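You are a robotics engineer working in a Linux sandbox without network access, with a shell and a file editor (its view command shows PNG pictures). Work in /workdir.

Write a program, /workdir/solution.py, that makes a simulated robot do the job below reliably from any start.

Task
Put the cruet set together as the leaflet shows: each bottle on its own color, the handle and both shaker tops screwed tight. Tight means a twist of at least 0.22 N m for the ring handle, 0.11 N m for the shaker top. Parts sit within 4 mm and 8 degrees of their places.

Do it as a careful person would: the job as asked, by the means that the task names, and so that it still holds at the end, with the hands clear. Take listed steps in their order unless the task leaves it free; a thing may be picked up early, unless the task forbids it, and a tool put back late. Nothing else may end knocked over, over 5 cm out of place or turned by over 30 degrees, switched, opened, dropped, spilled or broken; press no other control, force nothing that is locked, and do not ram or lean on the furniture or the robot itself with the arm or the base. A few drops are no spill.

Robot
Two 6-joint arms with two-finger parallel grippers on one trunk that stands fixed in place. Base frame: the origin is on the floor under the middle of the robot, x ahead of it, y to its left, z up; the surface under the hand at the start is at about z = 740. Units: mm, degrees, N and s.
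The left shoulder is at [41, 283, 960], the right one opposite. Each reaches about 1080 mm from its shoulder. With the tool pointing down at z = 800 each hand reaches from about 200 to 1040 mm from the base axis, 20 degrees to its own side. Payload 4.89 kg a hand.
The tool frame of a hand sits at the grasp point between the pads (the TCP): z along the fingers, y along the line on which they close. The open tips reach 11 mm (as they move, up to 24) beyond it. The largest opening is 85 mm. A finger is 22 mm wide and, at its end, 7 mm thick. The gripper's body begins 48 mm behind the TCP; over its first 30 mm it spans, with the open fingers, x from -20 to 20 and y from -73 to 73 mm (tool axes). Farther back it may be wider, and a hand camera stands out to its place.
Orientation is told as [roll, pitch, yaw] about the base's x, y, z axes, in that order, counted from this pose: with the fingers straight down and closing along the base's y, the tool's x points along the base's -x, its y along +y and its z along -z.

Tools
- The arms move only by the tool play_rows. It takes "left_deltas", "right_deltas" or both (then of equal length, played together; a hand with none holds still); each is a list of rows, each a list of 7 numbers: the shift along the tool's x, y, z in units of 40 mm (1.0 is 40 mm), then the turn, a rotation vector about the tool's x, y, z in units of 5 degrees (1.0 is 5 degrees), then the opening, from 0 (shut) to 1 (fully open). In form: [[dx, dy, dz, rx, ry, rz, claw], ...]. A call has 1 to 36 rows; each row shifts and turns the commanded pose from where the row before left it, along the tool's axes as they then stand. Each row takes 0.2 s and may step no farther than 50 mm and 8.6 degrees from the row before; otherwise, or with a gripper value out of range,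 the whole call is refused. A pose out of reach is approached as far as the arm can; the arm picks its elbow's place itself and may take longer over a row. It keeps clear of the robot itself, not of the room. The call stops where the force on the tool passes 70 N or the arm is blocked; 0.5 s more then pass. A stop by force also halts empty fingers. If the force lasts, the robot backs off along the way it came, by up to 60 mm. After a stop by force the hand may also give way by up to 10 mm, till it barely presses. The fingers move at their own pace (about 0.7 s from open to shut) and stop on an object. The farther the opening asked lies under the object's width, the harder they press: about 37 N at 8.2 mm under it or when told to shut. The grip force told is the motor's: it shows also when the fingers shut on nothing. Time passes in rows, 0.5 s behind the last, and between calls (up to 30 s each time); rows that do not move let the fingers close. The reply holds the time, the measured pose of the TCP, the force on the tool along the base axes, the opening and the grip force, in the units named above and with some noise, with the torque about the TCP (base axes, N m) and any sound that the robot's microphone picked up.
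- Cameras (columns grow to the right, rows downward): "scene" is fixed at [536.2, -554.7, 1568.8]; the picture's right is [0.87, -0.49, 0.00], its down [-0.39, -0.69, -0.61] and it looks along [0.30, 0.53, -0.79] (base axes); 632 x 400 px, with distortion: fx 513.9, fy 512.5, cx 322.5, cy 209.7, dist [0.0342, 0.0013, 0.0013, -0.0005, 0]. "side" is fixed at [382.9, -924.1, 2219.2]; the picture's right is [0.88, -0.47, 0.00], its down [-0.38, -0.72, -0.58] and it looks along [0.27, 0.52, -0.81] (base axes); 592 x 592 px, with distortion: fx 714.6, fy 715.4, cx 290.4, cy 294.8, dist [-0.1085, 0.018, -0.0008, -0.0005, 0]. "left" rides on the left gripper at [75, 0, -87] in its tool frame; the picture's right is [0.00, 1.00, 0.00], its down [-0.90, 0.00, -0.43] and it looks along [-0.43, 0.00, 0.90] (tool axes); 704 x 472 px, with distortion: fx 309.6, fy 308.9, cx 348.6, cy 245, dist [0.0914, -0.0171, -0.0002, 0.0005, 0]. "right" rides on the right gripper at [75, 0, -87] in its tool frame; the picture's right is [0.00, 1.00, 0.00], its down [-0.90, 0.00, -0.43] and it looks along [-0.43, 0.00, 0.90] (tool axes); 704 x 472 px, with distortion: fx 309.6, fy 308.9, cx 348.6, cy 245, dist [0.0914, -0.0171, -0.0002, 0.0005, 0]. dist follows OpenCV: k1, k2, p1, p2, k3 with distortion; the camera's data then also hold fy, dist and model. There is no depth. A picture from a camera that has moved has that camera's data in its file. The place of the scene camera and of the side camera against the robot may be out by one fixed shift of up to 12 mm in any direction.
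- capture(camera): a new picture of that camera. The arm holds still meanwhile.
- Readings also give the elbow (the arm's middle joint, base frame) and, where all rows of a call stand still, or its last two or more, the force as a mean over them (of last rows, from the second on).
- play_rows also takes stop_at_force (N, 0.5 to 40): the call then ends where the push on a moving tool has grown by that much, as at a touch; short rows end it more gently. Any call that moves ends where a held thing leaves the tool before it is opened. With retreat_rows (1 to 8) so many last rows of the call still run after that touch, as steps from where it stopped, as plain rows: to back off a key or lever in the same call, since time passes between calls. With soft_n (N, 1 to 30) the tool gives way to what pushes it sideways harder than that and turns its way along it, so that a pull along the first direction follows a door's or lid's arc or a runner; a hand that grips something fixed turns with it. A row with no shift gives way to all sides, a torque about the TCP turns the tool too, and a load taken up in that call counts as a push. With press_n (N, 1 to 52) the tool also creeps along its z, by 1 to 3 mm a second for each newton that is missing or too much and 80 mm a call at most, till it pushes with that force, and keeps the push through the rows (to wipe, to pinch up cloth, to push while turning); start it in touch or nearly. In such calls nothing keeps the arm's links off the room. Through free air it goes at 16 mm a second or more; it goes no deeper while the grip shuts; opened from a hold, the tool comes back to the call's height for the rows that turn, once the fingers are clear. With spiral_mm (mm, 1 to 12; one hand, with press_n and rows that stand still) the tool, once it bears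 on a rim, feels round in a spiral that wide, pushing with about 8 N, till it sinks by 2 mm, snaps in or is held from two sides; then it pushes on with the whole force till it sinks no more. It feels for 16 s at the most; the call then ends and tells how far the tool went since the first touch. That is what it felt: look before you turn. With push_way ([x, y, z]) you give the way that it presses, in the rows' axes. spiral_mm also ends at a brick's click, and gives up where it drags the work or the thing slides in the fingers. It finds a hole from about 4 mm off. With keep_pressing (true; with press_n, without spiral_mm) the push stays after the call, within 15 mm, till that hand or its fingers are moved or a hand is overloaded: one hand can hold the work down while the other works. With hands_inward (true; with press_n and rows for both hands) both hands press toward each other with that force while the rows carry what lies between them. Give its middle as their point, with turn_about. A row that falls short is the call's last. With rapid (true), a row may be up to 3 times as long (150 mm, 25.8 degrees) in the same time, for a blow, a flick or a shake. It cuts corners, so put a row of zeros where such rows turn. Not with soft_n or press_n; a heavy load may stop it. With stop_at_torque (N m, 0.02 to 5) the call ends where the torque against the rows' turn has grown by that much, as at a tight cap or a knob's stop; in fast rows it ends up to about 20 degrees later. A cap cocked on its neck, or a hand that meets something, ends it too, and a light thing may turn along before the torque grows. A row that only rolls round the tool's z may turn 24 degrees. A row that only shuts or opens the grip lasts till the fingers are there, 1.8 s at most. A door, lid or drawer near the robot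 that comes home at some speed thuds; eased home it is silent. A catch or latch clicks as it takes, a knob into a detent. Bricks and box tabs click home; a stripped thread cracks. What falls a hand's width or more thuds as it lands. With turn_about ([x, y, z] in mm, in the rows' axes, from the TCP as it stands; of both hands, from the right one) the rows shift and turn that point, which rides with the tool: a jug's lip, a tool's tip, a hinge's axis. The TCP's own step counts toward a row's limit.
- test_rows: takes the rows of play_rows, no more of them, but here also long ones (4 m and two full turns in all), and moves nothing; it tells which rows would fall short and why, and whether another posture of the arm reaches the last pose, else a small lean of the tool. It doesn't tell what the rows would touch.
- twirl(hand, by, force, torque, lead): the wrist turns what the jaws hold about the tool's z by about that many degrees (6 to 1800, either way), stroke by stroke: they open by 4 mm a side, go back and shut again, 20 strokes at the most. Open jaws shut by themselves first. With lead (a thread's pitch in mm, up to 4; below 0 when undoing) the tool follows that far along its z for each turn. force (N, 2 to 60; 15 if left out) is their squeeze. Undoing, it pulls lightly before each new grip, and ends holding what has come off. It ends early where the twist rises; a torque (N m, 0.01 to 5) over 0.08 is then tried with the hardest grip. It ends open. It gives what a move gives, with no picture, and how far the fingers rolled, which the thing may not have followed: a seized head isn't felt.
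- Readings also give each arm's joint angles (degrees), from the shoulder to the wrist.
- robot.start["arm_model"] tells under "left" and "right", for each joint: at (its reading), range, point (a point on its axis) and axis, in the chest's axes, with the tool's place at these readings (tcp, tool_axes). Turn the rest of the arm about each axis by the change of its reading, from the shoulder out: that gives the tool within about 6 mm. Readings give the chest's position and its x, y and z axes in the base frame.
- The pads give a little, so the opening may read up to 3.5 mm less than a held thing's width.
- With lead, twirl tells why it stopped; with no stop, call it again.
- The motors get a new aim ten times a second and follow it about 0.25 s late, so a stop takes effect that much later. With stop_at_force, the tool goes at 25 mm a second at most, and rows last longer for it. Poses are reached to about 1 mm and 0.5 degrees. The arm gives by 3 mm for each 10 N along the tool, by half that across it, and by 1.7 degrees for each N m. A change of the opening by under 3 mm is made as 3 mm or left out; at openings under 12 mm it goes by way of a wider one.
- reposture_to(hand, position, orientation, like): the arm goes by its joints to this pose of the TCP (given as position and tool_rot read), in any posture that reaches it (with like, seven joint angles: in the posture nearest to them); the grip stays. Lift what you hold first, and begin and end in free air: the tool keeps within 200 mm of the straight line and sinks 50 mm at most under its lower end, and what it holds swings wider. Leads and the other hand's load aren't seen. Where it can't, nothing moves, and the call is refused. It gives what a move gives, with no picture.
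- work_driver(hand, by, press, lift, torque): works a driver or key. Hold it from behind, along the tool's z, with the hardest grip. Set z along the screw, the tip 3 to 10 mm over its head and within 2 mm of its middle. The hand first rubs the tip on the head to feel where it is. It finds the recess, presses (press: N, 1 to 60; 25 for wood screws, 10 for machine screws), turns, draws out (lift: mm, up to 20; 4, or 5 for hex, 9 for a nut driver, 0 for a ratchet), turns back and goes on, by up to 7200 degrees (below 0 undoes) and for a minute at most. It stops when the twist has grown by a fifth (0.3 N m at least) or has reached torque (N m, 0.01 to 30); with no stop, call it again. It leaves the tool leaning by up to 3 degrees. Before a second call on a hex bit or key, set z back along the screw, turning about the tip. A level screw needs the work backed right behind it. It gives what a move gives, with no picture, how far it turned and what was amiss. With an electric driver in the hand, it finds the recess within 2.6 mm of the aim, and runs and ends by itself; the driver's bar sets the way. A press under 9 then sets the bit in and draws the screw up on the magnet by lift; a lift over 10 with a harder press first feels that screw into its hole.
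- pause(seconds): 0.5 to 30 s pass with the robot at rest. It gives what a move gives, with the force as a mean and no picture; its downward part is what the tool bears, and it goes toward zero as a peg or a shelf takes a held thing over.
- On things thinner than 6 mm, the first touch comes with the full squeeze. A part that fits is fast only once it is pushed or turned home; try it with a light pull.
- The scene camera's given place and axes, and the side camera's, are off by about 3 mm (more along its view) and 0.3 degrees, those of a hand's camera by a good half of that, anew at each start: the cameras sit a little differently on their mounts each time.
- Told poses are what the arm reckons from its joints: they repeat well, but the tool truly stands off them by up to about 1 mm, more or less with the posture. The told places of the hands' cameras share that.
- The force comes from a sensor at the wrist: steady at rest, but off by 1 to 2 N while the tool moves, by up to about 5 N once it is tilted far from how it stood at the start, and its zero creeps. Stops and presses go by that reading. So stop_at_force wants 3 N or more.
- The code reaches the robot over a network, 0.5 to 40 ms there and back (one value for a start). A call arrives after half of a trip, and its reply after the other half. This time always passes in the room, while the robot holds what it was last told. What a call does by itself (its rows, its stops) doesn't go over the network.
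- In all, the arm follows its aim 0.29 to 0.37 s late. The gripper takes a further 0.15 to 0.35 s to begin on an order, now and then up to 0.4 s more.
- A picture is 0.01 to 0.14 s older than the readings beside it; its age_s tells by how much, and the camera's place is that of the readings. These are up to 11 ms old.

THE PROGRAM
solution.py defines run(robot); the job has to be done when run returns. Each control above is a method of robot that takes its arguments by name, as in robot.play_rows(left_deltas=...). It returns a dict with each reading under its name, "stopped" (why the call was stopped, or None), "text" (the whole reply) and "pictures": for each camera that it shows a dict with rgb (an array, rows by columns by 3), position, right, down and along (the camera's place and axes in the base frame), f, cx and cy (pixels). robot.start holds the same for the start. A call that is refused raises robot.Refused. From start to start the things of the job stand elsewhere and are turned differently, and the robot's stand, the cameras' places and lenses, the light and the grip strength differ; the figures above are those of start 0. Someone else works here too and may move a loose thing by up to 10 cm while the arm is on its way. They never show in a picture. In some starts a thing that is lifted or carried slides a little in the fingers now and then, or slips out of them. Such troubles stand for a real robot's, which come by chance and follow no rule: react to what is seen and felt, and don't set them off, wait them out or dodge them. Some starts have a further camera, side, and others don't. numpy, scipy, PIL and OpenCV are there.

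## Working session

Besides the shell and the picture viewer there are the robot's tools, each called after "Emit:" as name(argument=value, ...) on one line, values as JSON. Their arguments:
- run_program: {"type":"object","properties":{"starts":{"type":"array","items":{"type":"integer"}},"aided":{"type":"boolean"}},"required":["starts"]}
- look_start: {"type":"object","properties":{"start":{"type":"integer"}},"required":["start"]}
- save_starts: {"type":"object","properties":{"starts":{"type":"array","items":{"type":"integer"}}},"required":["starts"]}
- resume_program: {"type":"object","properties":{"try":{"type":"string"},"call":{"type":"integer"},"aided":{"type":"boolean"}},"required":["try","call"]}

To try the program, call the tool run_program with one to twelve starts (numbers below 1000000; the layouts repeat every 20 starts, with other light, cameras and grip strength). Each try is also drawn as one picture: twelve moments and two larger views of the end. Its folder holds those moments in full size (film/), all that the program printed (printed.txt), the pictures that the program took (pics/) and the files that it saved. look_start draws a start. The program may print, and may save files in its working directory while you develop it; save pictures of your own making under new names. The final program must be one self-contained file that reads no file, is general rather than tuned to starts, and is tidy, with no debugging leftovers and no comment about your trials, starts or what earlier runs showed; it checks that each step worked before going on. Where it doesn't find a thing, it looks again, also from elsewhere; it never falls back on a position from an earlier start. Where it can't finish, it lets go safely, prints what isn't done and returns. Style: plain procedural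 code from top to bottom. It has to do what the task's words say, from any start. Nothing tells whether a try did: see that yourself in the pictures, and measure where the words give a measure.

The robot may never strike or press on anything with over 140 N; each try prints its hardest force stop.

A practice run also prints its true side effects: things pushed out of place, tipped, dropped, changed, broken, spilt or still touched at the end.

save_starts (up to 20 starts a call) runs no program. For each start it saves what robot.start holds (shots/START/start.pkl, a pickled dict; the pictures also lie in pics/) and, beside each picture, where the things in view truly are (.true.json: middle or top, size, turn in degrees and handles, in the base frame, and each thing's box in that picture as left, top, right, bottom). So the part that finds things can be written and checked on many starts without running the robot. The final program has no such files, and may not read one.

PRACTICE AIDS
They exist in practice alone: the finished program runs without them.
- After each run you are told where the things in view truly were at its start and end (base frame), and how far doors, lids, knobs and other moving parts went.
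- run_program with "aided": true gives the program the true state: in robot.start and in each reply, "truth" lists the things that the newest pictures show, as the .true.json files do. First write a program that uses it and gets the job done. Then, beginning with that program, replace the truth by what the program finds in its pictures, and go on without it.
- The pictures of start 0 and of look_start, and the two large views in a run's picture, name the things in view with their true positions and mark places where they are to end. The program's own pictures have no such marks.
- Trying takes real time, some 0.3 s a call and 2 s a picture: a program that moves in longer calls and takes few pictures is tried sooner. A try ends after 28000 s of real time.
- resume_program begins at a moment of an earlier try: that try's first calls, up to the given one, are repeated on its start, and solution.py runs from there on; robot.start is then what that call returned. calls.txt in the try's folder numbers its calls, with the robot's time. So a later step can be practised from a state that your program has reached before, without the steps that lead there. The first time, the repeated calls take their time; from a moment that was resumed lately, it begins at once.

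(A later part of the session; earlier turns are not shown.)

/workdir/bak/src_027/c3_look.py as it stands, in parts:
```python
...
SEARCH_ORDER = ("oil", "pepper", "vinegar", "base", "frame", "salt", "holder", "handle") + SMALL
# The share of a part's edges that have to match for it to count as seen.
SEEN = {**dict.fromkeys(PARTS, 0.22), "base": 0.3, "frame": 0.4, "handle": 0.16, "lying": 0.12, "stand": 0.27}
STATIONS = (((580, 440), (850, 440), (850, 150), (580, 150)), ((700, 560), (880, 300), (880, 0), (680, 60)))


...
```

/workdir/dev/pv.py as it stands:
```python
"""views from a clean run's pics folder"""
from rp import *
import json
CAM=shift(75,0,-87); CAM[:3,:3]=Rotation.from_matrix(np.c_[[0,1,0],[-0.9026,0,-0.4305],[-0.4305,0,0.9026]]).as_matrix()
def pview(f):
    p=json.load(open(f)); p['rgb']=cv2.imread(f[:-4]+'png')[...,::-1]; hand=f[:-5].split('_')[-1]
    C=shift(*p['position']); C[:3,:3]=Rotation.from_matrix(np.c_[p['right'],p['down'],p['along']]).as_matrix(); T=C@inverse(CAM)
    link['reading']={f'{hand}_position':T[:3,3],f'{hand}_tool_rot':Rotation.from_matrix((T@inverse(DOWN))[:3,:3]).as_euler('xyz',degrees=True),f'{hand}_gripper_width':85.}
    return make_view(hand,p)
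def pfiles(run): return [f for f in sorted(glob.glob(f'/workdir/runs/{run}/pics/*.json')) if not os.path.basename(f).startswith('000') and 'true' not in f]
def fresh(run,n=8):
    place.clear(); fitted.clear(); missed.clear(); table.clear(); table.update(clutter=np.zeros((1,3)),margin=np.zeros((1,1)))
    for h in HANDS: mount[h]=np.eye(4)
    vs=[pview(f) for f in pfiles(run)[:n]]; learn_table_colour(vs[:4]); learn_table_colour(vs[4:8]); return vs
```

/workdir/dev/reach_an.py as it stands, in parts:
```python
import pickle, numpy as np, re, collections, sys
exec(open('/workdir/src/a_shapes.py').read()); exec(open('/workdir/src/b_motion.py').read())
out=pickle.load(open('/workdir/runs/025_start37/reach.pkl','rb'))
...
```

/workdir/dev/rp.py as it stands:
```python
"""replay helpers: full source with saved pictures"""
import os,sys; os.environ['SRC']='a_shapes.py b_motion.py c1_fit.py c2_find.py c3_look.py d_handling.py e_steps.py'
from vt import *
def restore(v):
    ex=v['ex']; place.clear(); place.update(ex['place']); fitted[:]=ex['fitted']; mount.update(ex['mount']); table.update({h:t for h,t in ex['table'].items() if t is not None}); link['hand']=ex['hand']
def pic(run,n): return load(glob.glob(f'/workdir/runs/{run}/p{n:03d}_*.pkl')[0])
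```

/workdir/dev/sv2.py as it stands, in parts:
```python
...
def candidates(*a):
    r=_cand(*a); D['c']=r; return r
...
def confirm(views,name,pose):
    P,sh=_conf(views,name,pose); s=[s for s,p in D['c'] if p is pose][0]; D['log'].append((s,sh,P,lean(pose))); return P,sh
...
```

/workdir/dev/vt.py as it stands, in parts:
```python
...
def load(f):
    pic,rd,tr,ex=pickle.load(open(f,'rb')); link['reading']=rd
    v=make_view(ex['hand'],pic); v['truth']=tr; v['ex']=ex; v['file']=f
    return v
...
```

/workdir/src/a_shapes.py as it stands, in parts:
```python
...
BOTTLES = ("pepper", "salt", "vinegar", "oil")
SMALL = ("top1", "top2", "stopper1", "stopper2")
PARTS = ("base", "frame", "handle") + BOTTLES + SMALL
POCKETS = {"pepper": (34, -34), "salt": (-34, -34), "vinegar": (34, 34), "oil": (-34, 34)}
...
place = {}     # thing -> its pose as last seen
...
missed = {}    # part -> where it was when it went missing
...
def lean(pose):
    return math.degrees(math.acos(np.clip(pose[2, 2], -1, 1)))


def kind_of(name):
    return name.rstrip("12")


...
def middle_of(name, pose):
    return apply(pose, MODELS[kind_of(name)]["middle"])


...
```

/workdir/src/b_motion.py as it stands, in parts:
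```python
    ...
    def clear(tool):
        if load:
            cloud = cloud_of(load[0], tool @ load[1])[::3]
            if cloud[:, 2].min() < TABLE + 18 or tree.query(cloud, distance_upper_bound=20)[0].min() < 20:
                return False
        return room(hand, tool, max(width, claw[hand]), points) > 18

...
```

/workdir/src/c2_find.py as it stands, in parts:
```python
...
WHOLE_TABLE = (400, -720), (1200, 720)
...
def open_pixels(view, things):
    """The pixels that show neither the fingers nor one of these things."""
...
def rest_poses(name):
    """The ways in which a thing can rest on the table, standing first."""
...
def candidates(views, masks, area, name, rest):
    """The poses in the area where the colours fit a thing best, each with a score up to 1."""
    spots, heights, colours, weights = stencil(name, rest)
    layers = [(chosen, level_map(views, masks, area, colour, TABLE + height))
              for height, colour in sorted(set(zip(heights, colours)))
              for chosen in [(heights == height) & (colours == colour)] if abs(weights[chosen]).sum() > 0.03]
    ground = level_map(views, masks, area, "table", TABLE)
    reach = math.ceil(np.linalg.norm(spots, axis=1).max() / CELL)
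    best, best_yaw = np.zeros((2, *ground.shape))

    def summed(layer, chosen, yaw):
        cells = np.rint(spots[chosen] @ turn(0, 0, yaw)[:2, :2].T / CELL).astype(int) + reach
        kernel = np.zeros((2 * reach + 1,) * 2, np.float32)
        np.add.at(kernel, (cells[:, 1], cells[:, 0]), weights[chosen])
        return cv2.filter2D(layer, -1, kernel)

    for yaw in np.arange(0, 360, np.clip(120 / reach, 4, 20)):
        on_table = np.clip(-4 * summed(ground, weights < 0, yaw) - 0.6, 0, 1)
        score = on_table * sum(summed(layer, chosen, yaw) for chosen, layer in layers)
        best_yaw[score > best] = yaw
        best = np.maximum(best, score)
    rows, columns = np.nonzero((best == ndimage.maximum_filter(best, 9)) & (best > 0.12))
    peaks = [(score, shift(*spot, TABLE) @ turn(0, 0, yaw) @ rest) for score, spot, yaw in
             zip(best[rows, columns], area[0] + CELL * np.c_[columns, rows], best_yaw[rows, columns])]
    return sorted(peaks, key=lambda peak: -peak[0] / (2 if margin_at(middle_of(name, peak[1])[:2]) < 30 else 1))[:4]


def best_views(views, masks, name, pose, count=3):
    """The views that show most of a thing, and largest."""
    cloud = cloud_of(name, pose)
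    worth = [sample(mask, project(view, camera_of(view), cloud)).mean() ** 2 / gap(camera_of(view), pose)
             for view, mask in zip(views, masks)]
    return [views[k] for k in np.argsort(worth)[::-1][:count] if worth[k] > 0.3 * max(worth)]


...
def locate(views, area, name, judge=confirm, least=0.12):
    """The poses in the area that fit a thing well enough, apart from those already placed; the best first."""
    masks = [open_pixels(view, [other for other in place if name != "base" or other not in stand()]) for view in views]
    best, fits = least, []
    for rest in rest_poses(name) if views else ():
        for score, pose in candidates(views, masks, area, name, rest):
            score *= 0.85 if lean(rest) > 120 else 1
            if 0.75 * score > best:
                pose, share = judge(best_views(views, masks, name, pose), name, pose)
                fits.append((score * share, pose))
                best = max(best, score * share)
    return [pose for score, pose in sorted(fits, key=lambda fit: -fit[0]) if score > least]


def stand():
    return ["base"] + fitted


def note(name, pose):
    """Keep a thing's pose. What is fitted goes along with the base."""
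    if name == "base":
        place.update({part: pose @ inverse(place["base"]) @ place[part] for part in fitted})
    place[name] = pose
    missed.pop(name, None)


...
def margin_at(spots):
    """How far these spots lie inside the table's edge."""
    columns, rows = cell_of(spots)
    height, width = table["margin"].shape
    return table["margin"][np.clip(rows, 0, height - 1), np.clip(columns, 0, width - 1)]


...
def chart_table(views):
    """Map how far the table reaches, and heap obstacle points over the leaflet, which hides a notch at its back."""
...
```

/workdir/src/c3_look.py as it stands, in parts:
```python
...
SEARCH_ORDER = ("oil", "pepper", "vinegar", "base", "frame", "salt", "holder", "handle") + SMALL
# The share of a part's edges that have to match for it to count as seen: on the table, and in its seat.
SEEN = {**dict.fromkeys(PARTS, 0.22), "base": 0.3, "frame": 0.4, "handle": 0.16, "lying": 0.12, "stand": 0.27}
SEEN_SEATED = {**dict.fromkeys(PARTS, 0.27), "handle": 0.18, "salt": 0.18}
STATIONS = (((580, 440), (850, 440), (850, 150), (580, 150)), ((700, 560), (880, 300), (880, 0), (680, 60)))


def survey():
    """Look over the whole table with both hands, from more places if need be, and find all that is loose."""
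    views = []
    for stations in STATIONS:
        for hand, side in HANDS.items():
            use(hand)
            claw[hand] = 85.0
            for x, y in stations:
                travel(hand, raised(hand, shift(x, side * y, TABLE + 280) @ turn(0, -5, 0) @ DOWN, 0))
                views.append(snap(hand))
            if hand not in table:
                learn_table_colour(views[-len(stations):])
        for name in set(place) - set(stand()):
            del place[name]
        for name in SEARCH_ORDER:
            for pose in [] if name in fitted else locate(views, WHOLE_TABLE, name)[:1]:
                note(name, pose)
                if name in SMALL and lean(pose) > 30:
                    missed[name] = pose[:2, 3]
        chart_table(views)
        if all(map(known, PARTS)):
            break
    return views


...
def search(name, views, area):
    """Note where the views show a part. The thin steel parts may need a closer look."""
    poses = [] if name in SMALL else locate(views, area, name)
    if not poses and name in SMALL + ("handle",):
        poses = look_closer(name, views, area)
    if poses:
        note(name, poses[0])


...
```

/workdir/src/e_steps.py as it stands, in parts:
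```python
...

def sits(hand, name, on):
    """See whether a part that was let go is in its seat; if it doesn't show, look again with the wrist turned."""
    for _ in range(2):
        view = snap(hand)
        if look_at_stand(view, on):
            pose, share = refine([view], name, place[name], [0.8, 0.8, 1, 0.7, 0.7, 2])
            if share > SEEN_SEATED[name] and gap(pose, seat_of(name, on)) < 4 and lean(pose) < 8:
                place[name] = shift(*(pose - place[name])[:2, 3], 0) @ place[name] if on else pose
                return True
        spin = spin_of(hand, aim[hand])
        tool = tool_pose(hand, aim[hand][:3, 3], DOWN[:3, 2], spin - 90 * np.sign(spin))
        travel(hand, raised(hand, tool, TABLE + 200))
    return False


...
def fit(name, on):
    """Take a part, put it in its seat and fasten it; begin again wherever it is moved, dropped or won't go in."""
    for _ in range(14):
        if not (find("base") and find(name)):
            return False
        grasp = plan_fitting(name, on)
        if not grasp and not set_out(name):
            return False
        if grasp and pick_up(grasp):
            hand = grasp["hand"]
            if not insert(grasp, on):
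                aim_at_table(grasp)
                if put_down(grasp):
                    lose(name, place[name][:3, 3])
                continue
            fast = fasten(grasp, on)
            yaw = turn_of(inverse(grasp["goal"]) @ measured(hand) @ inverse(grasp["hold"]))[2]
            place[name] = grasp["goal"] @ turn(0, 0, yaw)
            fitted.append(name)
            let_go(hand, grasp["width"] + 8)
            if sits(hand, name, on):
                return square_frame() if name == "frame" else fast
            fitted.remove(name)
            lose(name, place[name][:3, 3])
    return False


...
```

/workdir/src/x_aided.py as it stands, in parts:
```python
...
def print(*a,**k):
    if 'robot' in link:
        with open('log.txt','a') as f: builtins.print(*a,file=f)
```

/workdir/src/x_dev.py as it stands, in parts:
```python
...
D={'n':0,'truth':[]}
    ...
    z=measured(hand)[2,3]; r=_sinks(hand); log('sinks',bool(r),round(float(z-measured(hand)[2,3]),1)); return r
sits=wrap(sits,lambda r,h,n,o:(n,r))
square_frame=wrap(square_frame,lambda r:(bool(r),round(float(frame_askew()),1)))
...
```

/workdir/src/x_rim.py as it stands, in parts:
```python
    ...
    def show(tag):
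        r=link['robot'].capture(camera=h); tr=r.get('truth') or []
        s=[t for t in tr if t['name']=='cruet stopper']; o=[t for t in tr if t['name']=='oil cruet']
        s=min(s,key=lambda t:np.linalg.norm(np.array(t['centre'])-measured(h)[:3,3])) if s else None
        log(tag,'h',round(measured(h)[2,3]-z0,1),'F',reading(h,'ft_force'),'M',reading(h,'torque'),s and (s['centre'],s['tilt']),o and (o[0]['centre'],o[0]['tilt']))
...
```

View /workdir/m1.png

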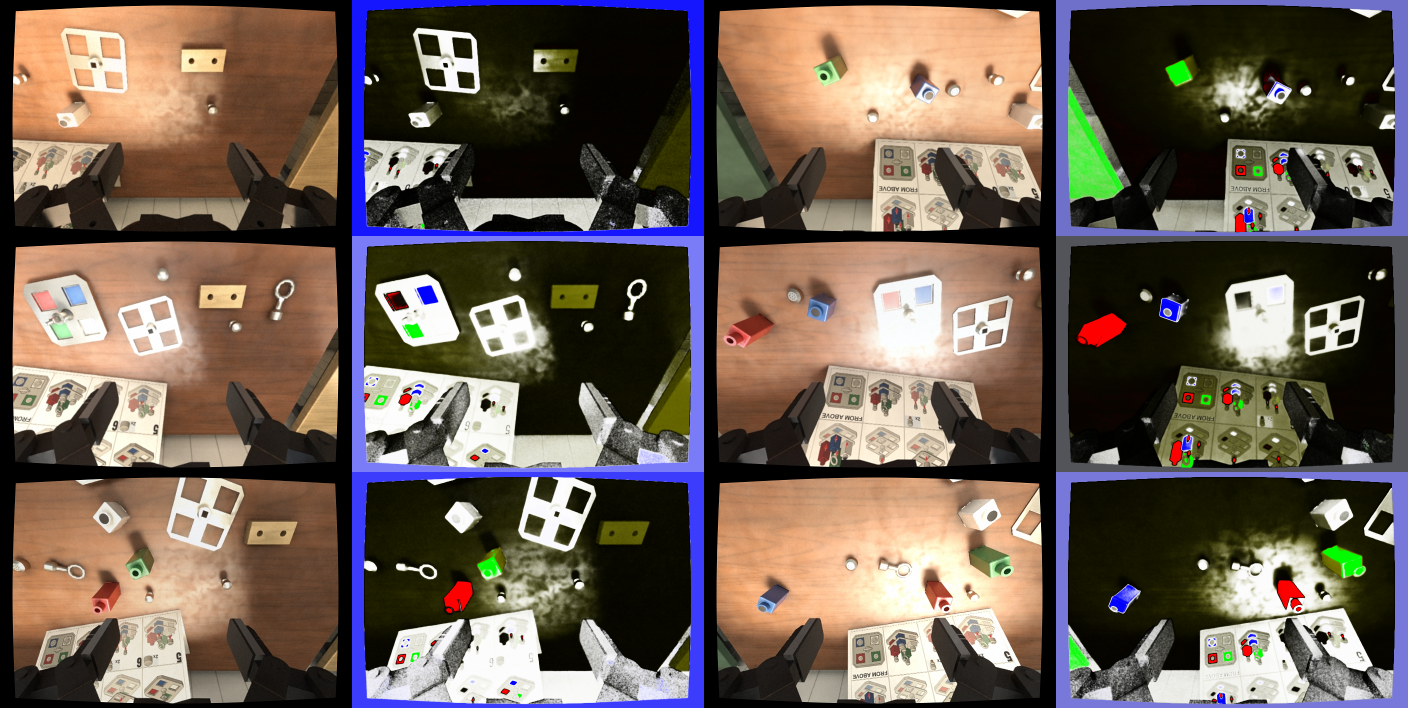

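```bash
cd /workdir/dev; export OMP_NUM_THREADS=1; cat > sv3.py <<'EOF'
"""false candidates: each part is looked for while it and all the others are masked out; and with only earlier ones masked"""
from pv import *
L=pickle.load(open('/workdir/dev/truths.pkl','rb'))
for run in sys.argv[1:]:
    lay=int(run.split('start')[1])%20; vs=fresh(run); out={}
    for name in SEARCH_ORDER:
        ps=locate(vs,WHOLE_TABLE,name,confirm,0.05)
        if ps: note(name,ps[0])
    masks=[open_pixels(v,place) for v in vs]
    for name in BOTTLES+('base','frame','holder'):
        out[name]=[]
        for rest in rest_poses(name):
            for s,p in candidates(vs,masks,WHOLE_TABLE,name,rest):
                P,sh=confirm(best_views(vs,masks,name,p),name,p); out[name].append((float(s),float(sh),round(lean(rest)),P[:2,3].round()))
    pickle.dump((out,dict(place)),open(f'/tmp/fp_{run}.pkl','wb'))
EOF
R=$(ls ../runs | grep -E "^0(27|38|39)_"); A=$(echo "$R" | awk 'NR%2==0'); B=$(echo "$R" | awk 'NR%2==1'); { python3 sv3.py $A & python3 sv3.py $B; wait; }
python3 - <<'EOF'
import pickle,glob,numpy as np
R={f.split('start')[1][:-4]:pickle.load(open(f,'rb')) for f in sorted(glob.glob('/tmp/fp_*.pkl'))}
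for name in next(iter(R.values()))[0]:
    rows=sorted([(a*b,a,b,l,p,s) for s,(o,_) in R.items() for a,b,l,p in o[name]],key=lambda r:-r[0])
    print(name,len(rows),[f"{s}:{a:.2f}*{b:.2f} l{l} {p}" for _,a,b,l,p,s in rows[:4]])
L=pickle.load(open('truths.pkl','rb'))
for s,(o,pl) in R.items():
    for n,P in pl.items():
        d=min(np.linalg.norm(np.array(c)[:2]-(P[:2,3]+ (41.5*P[:2,2] if n=='handle' else 0))) for m,c,y in L[int(s)%20] if m==n.rstrip('12'))
        if d>6: print('off',s,n,round(d),P[:3,3].round())
    if len(pl)<12: print('missing',s,len(pl))
print(pickle.load(open('/tmp/sv_old_039_start142.pkl','rb'))[0]['salt'])
EOF
```

```text
Still running in the background as job /tmp/bash_jobs.1000/7f7afb92efc8 (pid 11344).
```

```bash
cat /tmp/bash_jobs.1000/7f7afb92efc8/stdout; tail -5 /tmp/bash_jobs.1000/7f7afb92efc8/stderr
```

```text
pepper 1 ['140:0.13*0.14 l0 [1124.  -70.]']
salt 256 ['124:0.36*0.41 l90 [531. 718.]', '121:0.34*0.43 l90 [541. 569.]', '141:0.36*0.39 l90 [540. 570.]', '129:0.35*0.39 l90 [535. 717.]']
vinegar 5 ['142:0.24*0.25 l0 [1135. -123.]', '142:0.17*0.23 l90 [1093. -120.]', '142:0.16*0.22 l0 [1057.  -32.]', '142:0.13*0.18 l0 [1072. -126.]']
oil 51 ['142:0.15*0.22 l0 [1133.  -59.]', '124:0.12*0.25 l90 [1072. -616.]', '120:0.13*0.23 l0 [1092. -615.]', '129:0.13*0.21 l90 [1150. -612.]']
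base 113 ['140:0.24*0.18 l0 [1146.  134.]', '140:0.29*0.13 l0 [1187. -151.]', '120:0.28*0.12 l0 [1196. -155.]', '112:0.27*0.13 l0 [1120.  -56.]']
frame 127 ['120:0.22*0.15 l0 [1111.  131.]', '112:0.23*0.14 l0 [1078.  -41.]', '126:0.23*0.13 l0 [1066. -226.]', '140:0.26*0.11 l0 [1176. -157.]']
holder 38 ['131:0.28*0.25 l0 [1195.  659.]', '116:0.20*0.27 l0 [756. 722.]', '122:0.13*0.41 l0 [ 479. -448.]', '132:0.15*0.34 l0 [1038.  153.]']
off 142 salt 895 [ 486. -572.  758.]
[(0.2773844301700592, 0.1485674332921949, False), (0.23934823274612427, 0.17332730776685148, False), (0.21995842456817627, 0.32595089851615033, True), (0.19058863818645477, 0.07270241768528285, False), (0.2642486095428467, 0.2071248716337071, False), (0.26110076904296875, 0.1791396312481833, False), (0.2461436688899994, 0.3325061137462242, False), (0.23467600345611572, 0.1836560556327088, False)]
```

```bash
cd /workdir; python3 - <<'EOF'
import glob,re,collections,pickle,numpy as np
S=collections.defaultdict(list)
for f in glob.glob('runs/02[1246]_*/log.txt')+glob.glob('runs/036_*/log.txt')+glob.glob('runs/025_*/log.txt'):
    for l in open(f):
        m=re.search(r"(look_at_stand|look_at|calibrate) p\d+ ([a-z]+)\d? ([\d.]+) d .*?c?err\[([^\]]*)\] lean (\d+)",l)
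        if m:
            e=np.linalg.norm(eval('['+m[4]+']')); S[m[1],m[2],int(m[5])>30,e<6].append((float(m[3]),f.split('/')[1][-2:]))
for k in sorted(S):
    v=sorted(S[k]); print(k,len(v),'low' if k[3] else 'high',[f"{a}@{s}" for a,s in (v[:5] if k[3] else v[::-1][:5])])
R={f.split('start')[1][:-4]:pickle.load(open(f,'rb')) for f in sorted(glob.glob('/tmp/fp_*.pkl'))}
rows=sorted([(a*b,a,b,l,p,s) for s,(o,_) in R.items() for a,b,l,p in o['salt'] if l==0],key=lambda r:-r[0]); print([f"{s}:{a:.2f}*{b:.2f} {p}" for _,a,b,l,p,s in rows[:6]])
EOF
grep -h "locate \(oil\|salt\|pepper\|vinegar\).*lean 90/" runs/*/log.txt | cut -c1-150 | head -12
```

```text
('calibrate', 'base', False, np.False_) 6 high ['0.6@79', '0.59@79', '0.57@79', '0.09@35', '0.05@77']
('calibrate', 'base', False, np.True_) 296 low ['0.38@53', '0.41@53', '0.47@36', '0.48@72', '0.49@28']
('look_at', 'base', False, np.True_) 37 low ['0.4@53', '0.48@36', '0.49@83', '0.5@29', '0.51@73']
('look_at', 'frame', False, np.True_) 48 low ['0.56@28', '0.57@28', '0.58@53', '0.6@36', '0.62@58']
('look_at', 'handle', False, np.True_) 36 low ['0.3@81', '0.31@60', '0.31@63', '0.33@75', '0.33@83']
('look_at', 'handle', True, np.True_) 55 low ['0.2@89', '0.22@58', '0.22@84', '0.26@77', '0.26@77']
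('look_at', 'oil', False, np.True_) 37 low ['0.36@80', '0.45@53', '0.45@58', '0.45@82', '0.45@84']
('look_at', 'pepper', False, np.True_) 38 low ['0.4@28', '0.4@86', '0.41@28', '0.42@53', '0.42@58']
('look_at', 'salt', False, np.True_) 38 low ['0.41@34', '0.45@53', '0.48@80', '0.48@83', '0.49@88']
('look_at', 'stopper', False, np.False_) 1 high ['0.1@90']
('look_at', 'stopper', False, np.True_) 107 low ['0.36@53', '0.39@83', '0.41@83', '0.44@81', '0.45@36']
('look_at', 'stopper', True, np.True_) 23 low ['0.25@53', '0.26@34', '0.28@90', '0.33@29', '0.34@52']
('look_at', 'top', False, np.True_) 105 low ['0.41@53', '0.47@60', '0.51@54', '0.52@54', '0.54@34']
('look_at', 'top', True, np.False_) 1 high ['0.01@34']
('look_at', 'top', True, np.True_) 20 low ['0.29@35', '0.32@34', '0.32@42', '0.34@36', '0.34@42']
('look_at', 'vinegar', False, np.True_) 37 low ['0.36@53', '0.36@53', '0.42@58', '0.43@72', '0.47@78']
('look_at_stand', 'base', False, np.False_) 4 high ['0.13@37', '0.07@29', '0.04@58', '0.03@36']
('look_at_stand', 'base', False, np.True_) 762 low ['0.0@85', '0.01@29', '0.02@74', '0.03@35', '0.05@79']
('look_at_stand', 'frame', False, np.False_) 8 high ['0.14@42', '0.12@35', '0.09@52', '0.09@28', '0.06@59']
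('look_at_stand', 'frame', False, np.True_) 719 low ['0.28@53', '0.32@53', '0.33@53', '0.34@53', '0.36@36']
('look_at_stand', 'oil', False, np.False_) 3 high ['0.13@42', '0.11@78', '0.1@63']
('look_at_stand', 'oil', False, np.True_) 72 low ['0.22@84', '0.25@77', '0.29@52', '0.3@28', '0.32@65']
('look_at_stand', 'pepper', False, np.True_) 79 low ['0.12@28', '0.22@36', '0.22@72', '0.23@83', '0.24@53']
('look_at_stand', 'salt', False, np.True_) 82 low ['0.09@72', '0.16@72', '0.18@80', '0.23@74', '0.25@29']
('look_at_stand', 'vinegar', False, np.False_) 5 high ['0.16@86', '0.13@89', '0.12@83', '0.11@83', '0.11@52']
('look_at_stand', 'vinegar', False, np.True_) 74 low ['0.24@53', '0.3@83', '0.31@76', '0.31@80', '0.35@90']
['138:0.30*0.29 [1117.  -79.]', '118:0.26*0.29 [1113.  -81.]', '124:0.28*0.26 [1094. -123.]', '142:0.22*0.33 [937. 204.]', '129:0.34*0.21 [ 756. -591.]', '124:0.34*0.20 [ 756. -592.]']
439 locate pepper [698.0, -49.0, 758.0] err[-32.5, -43.5, 0.0] lean 90/90 90:0.72*0.47 90:0.70*0.28 0:0.37*0.12 
467 locate pepper [698.0, -49.0, 758.0] err[-32.7, -43.5, 0.0] lean 90/90 90:0.79*0.42 90:0.74*0.27 0:0.44*0.14 
496 locate pepper [698.0, -49.0, 758.0] err[-32.7, -43.5, 0.0] lean 90/90 90:0.78*0.42 90:0.74*0.27 0:0.43*0.16 
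524 locate pepper [698.0, -49.0, 758.0] err[-32.7, -43.6, -0.0] lean 90/90 90:0.78*0.41 90:0.74*0.27 0:0.43*0.15 
552 locate pepper [698.0, -49.0, 758.0] err[-32.6, -43.4, 0.0] lean 90/90 90:0.78*0.42 90:0.74*0.27 0:0.43*0.15 
581 locate pepper [698.0, -49.0, 758.0] err[-32.4, -43.4, 0.0] lean 90/90 90:0.78*0.40 90:0.74*0.27 0:0.43*0.14 
609 locate pepper [698.0, -49.0, 758.0] err[-32.6, -43.6, 0.0] lean 90/90 90:0.78*0.38 90:0.74*0.26 0:0.43*0.14 
636 locate pepper [698.0, -49.0, 758.0] err[-32.7, -43.4, -0.0] lean 90/90 90:0.78*0.42 90:0.74*0.26 0:0.43*0.17 
662 locate pepper [698.0, -49.0, 758.0] err[-32.5, -43.5, 0.0] lean 90/90 90:0.78*0.40 90:0.74*0.26 0:0.43*0.15 
622 locate vinegar [863.0, 10.0, 758.0] err[-18.5, -98.6, 0.0] lean 90/90 90:0.66*0.59 90:0.61*0.33 0:0.38*0.21 
428 locate pepper [561.0, 35.0, 758.0] err[8.1, 55.4, 0.0] lean 90/90 90:0.50*0.38 90:0.45*0.28 0:0.37*0.15 
610 locate oil [801.0, -174.0, 758.0] err[-65.6, -27.0, 0.0] lean 90/90 90:0.53*0.42 90:0.50*0.30 0:0.30*0.11 
```

```bash
cd /workdir; python3 - <<'EOF'
def sub(path, old, new):
    s=open(path).read(); assert s.count(old)==1,(path,old,s.count(old)); open(path,'w').write(s.replace(old,new))
sub('src/a_shapes.py','''PARTS = ("base"''','''THIN = SMALL + ("handle",)
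PARTS = ("base"''')
sub('src/c2_find.py','''    return sorted(peaks, key=lambda peak: -peak[0] / (2 if margin_at(middle_of(name, peak[1])[:2]) < 30 else 1))[:4]
''','''    return sorted(peaks, key=lambda peak: -peak[0] * edge_discount(name, peak[1]))[:4]


def edge_discount(name, pose):
    """The table's edge and the pictures on the leaflet can mimic a part, so a match there counts for less."""
    return 0.5 if margin_at(middle_of(name, pose)[:2]) < 30 else 1
''')
sub('src/c2_find.py','''            score *= 0.85 if lean(rest) > 120 else 1
''','''            score *= (0.85 if lean(rest) > 120 else 1) * (1 if name in THIN else edge_discount(name, pose))
''')
sub('src/c3_look.py','''# The share of a part's edges that have to match for it to count as seen: on the table, and in its seat.
SEEN = {**dict.fromkeys(PARTS, 0.22), "base": 0.3, "frame": 0.4, "handle": 0.16, "lying": 0.12, "stand": 0.27}
SEEN_SEATED = {**dict.fromkeys(PARTS, 0.27), "handle": 0.18, "salt": 0.18}
''','''# The share of a part's edges that have to match for it to count as seen.
SEEN = {**dict.fromkeys(PARTS, 0.22), "frame": 0.33, "handle": 0.16, "lying": 0.12, "stand": 0.21,
        "seated": 0.27, "seated and felt": 0.16}
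''')
sub('src/c3_look.py','''def survey():
    """Look over the whole table with both hands, from more places if need be, and find all that is loose."""
''','''def take_stock(views):
    """Find all that is loose in these views. Glare can wash out colours, so a faint match will do for a big thing."""
    for name in set(place) - set(stand()):
        del place[name]
    chart_table(views)
    for name in SEARCH_ORDER:
        poses = [] if name in fitted else locate(views, WHOLE_TABLE, name, least=0.12 if name in THIN else 0.05)
        if poses:
            note(name, poses[0])
            if name in SMALL and lean(poses[0]) > 30:
                missed[name] = poses[0][:2, 3]
    chart_table(views)


def survey():
    """Look over the whole table with both hands, and from more places if a part doesn't show."""
''')
sub('src/c3_look.py','''        for name in set(place) - set(stand()):
            del place[name]
        for name in SEARCH_ORDER:
            for pose in [] if name in fitted else locate(views, WHOLE_TABLE, name)[:1]:
                note(name, pose)
                if name in SMALL and lean(pose) > 30:
                    missed[name] = pose[:2, 3]
        chart_table(views)
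''','''        take_stock(views)
''')
sub('src/c3_look.py','if not poses and name in SMALL + ("handle",):','if not poses and name in THIN:')
sub('src/e_steps.py','def sits(hand, name, on):','def sits(hand, name, on, least):')
sub('src/e_steps.py','share > SEEN_SEATED[name] and','share > least and')
sub('src/e_steps.py','if sits(hand, name, on):','if sits(hand, name, on, SEEN["seated and felt" if fast else "seated"]):')
sub('src/x_dev.py','lambda r,h,n,o:(n,r))','lambda r,h,n,*o:(n,r))')
EOF
dev/build.sh; python3 dev/lint.py; cd dev; export OMP_NUM_THREADS=1; cat > sv4.py <<'EOF'
"""the real take_stock over saved runs"""
from pv import *
import vt
L=pickle.load(open('/workdir/dev/truths.pkl','rb'))
_chart=chart_table; D={}
def chart(views):
    _chart(views)
    if 'pre' not in D: D['pre']=sorted((float(margin_at(np.array(c)[:2])),n) for n,c,y in L[lay])[:2]
vt.chart_table=chart
for run in sys.argv[1:]:
    lay=int(run.split('start')[1])%20; vs=fresh(run); D.clear(); t=time.process_time(); take_stock(vs); bad=[]
    for n in SEARCH_ORDER:
        if n not in place: bad.append(('missing',n)); continue
        P=place[n]; d=min(np.linalg.norm(np.array(c)[:2]-(P[:2,3]+(41.5*P[:2,2] if n=='handle' else 0))) for m,c,y in L[lay] if m==kind_of(n))
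        if d>6 or (lean(P)>30)!=(n=='handle'): bad.append(('off',n,round(d),round(lean(P))))
    print(run,f"{time.process_time()-t:.0f}s",D['pre'],bad,flush=True)
EOF
R=$(ls ../runs | grep -E "^0(23|24|26|27|36|38|39)_"); A=$(echo "$R" | awk 'NR%2==0'); B=$(echo "$R" | awk 'NR%2==1'); python3 sv4.py 039_start142 && { python3 sv4.py $A & python3 sv4.py $B; wait; } > /tmp/sv4.out 2>&1
```

```text
1526 ../solution.py
unused []
long []
039_start142 31s [(123.0, 'salt'), (149.03690818049066, 'stopper')] []
Still running in the background as job /tmp/bash_jobs.1000/21ee1c3bd952 (pid 11657).
```

```bash
for i in $(seq 55); do [ -f /tmp/bash_jobs.1000/21ee1c3bd952/rc ] && break; sleep 10; done; wc -l /tmp/sv4.out; grep -v "\] \[\]$" /tmp/sv4.out; python3 - <<'EOF'
import re
r=sorted((float(m[2]),m[3],m[1]) for l in open('/tmp/sv4.out') for m in [re.match(r"(\S+) \d+s \[\(([-\d.]+), '(\w+)'",l)] if m)
print([(round(a),b,c) for a,b,c in r[:10]])
EOF
```

```text
80 /tmp/sv4.out
023_start103 28s [(-15.297058540778353, 'salt'), (63.0, 'pepper')] [('off', 'salt', 520, 0), ('missing', 'handle')]
036_start80 31s [(21.213203435596427, 'handle'), (106.15083607772479, 'vinegar')] [('missing', 'handle')]
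036_start83 32s [(-8.485281374238571, 'salt'), (63.071388124885914, 'pepper')] [('missing', 'salt')]
[(-18, 'vinegar', '027_start116'), (-15, 'salt', '023_start103'), (-8, 'salt', '036_start83'), (21, 'handle', '036_start80'), (51, 'salt', '026_start63'), (60, 'oil', '039_start141'), (60, 'salt', '027_start123'), (60, 'salt', '039_start143'), (63, 'oil', '023_start101'), (63, 'oil', '027_start121')]
```

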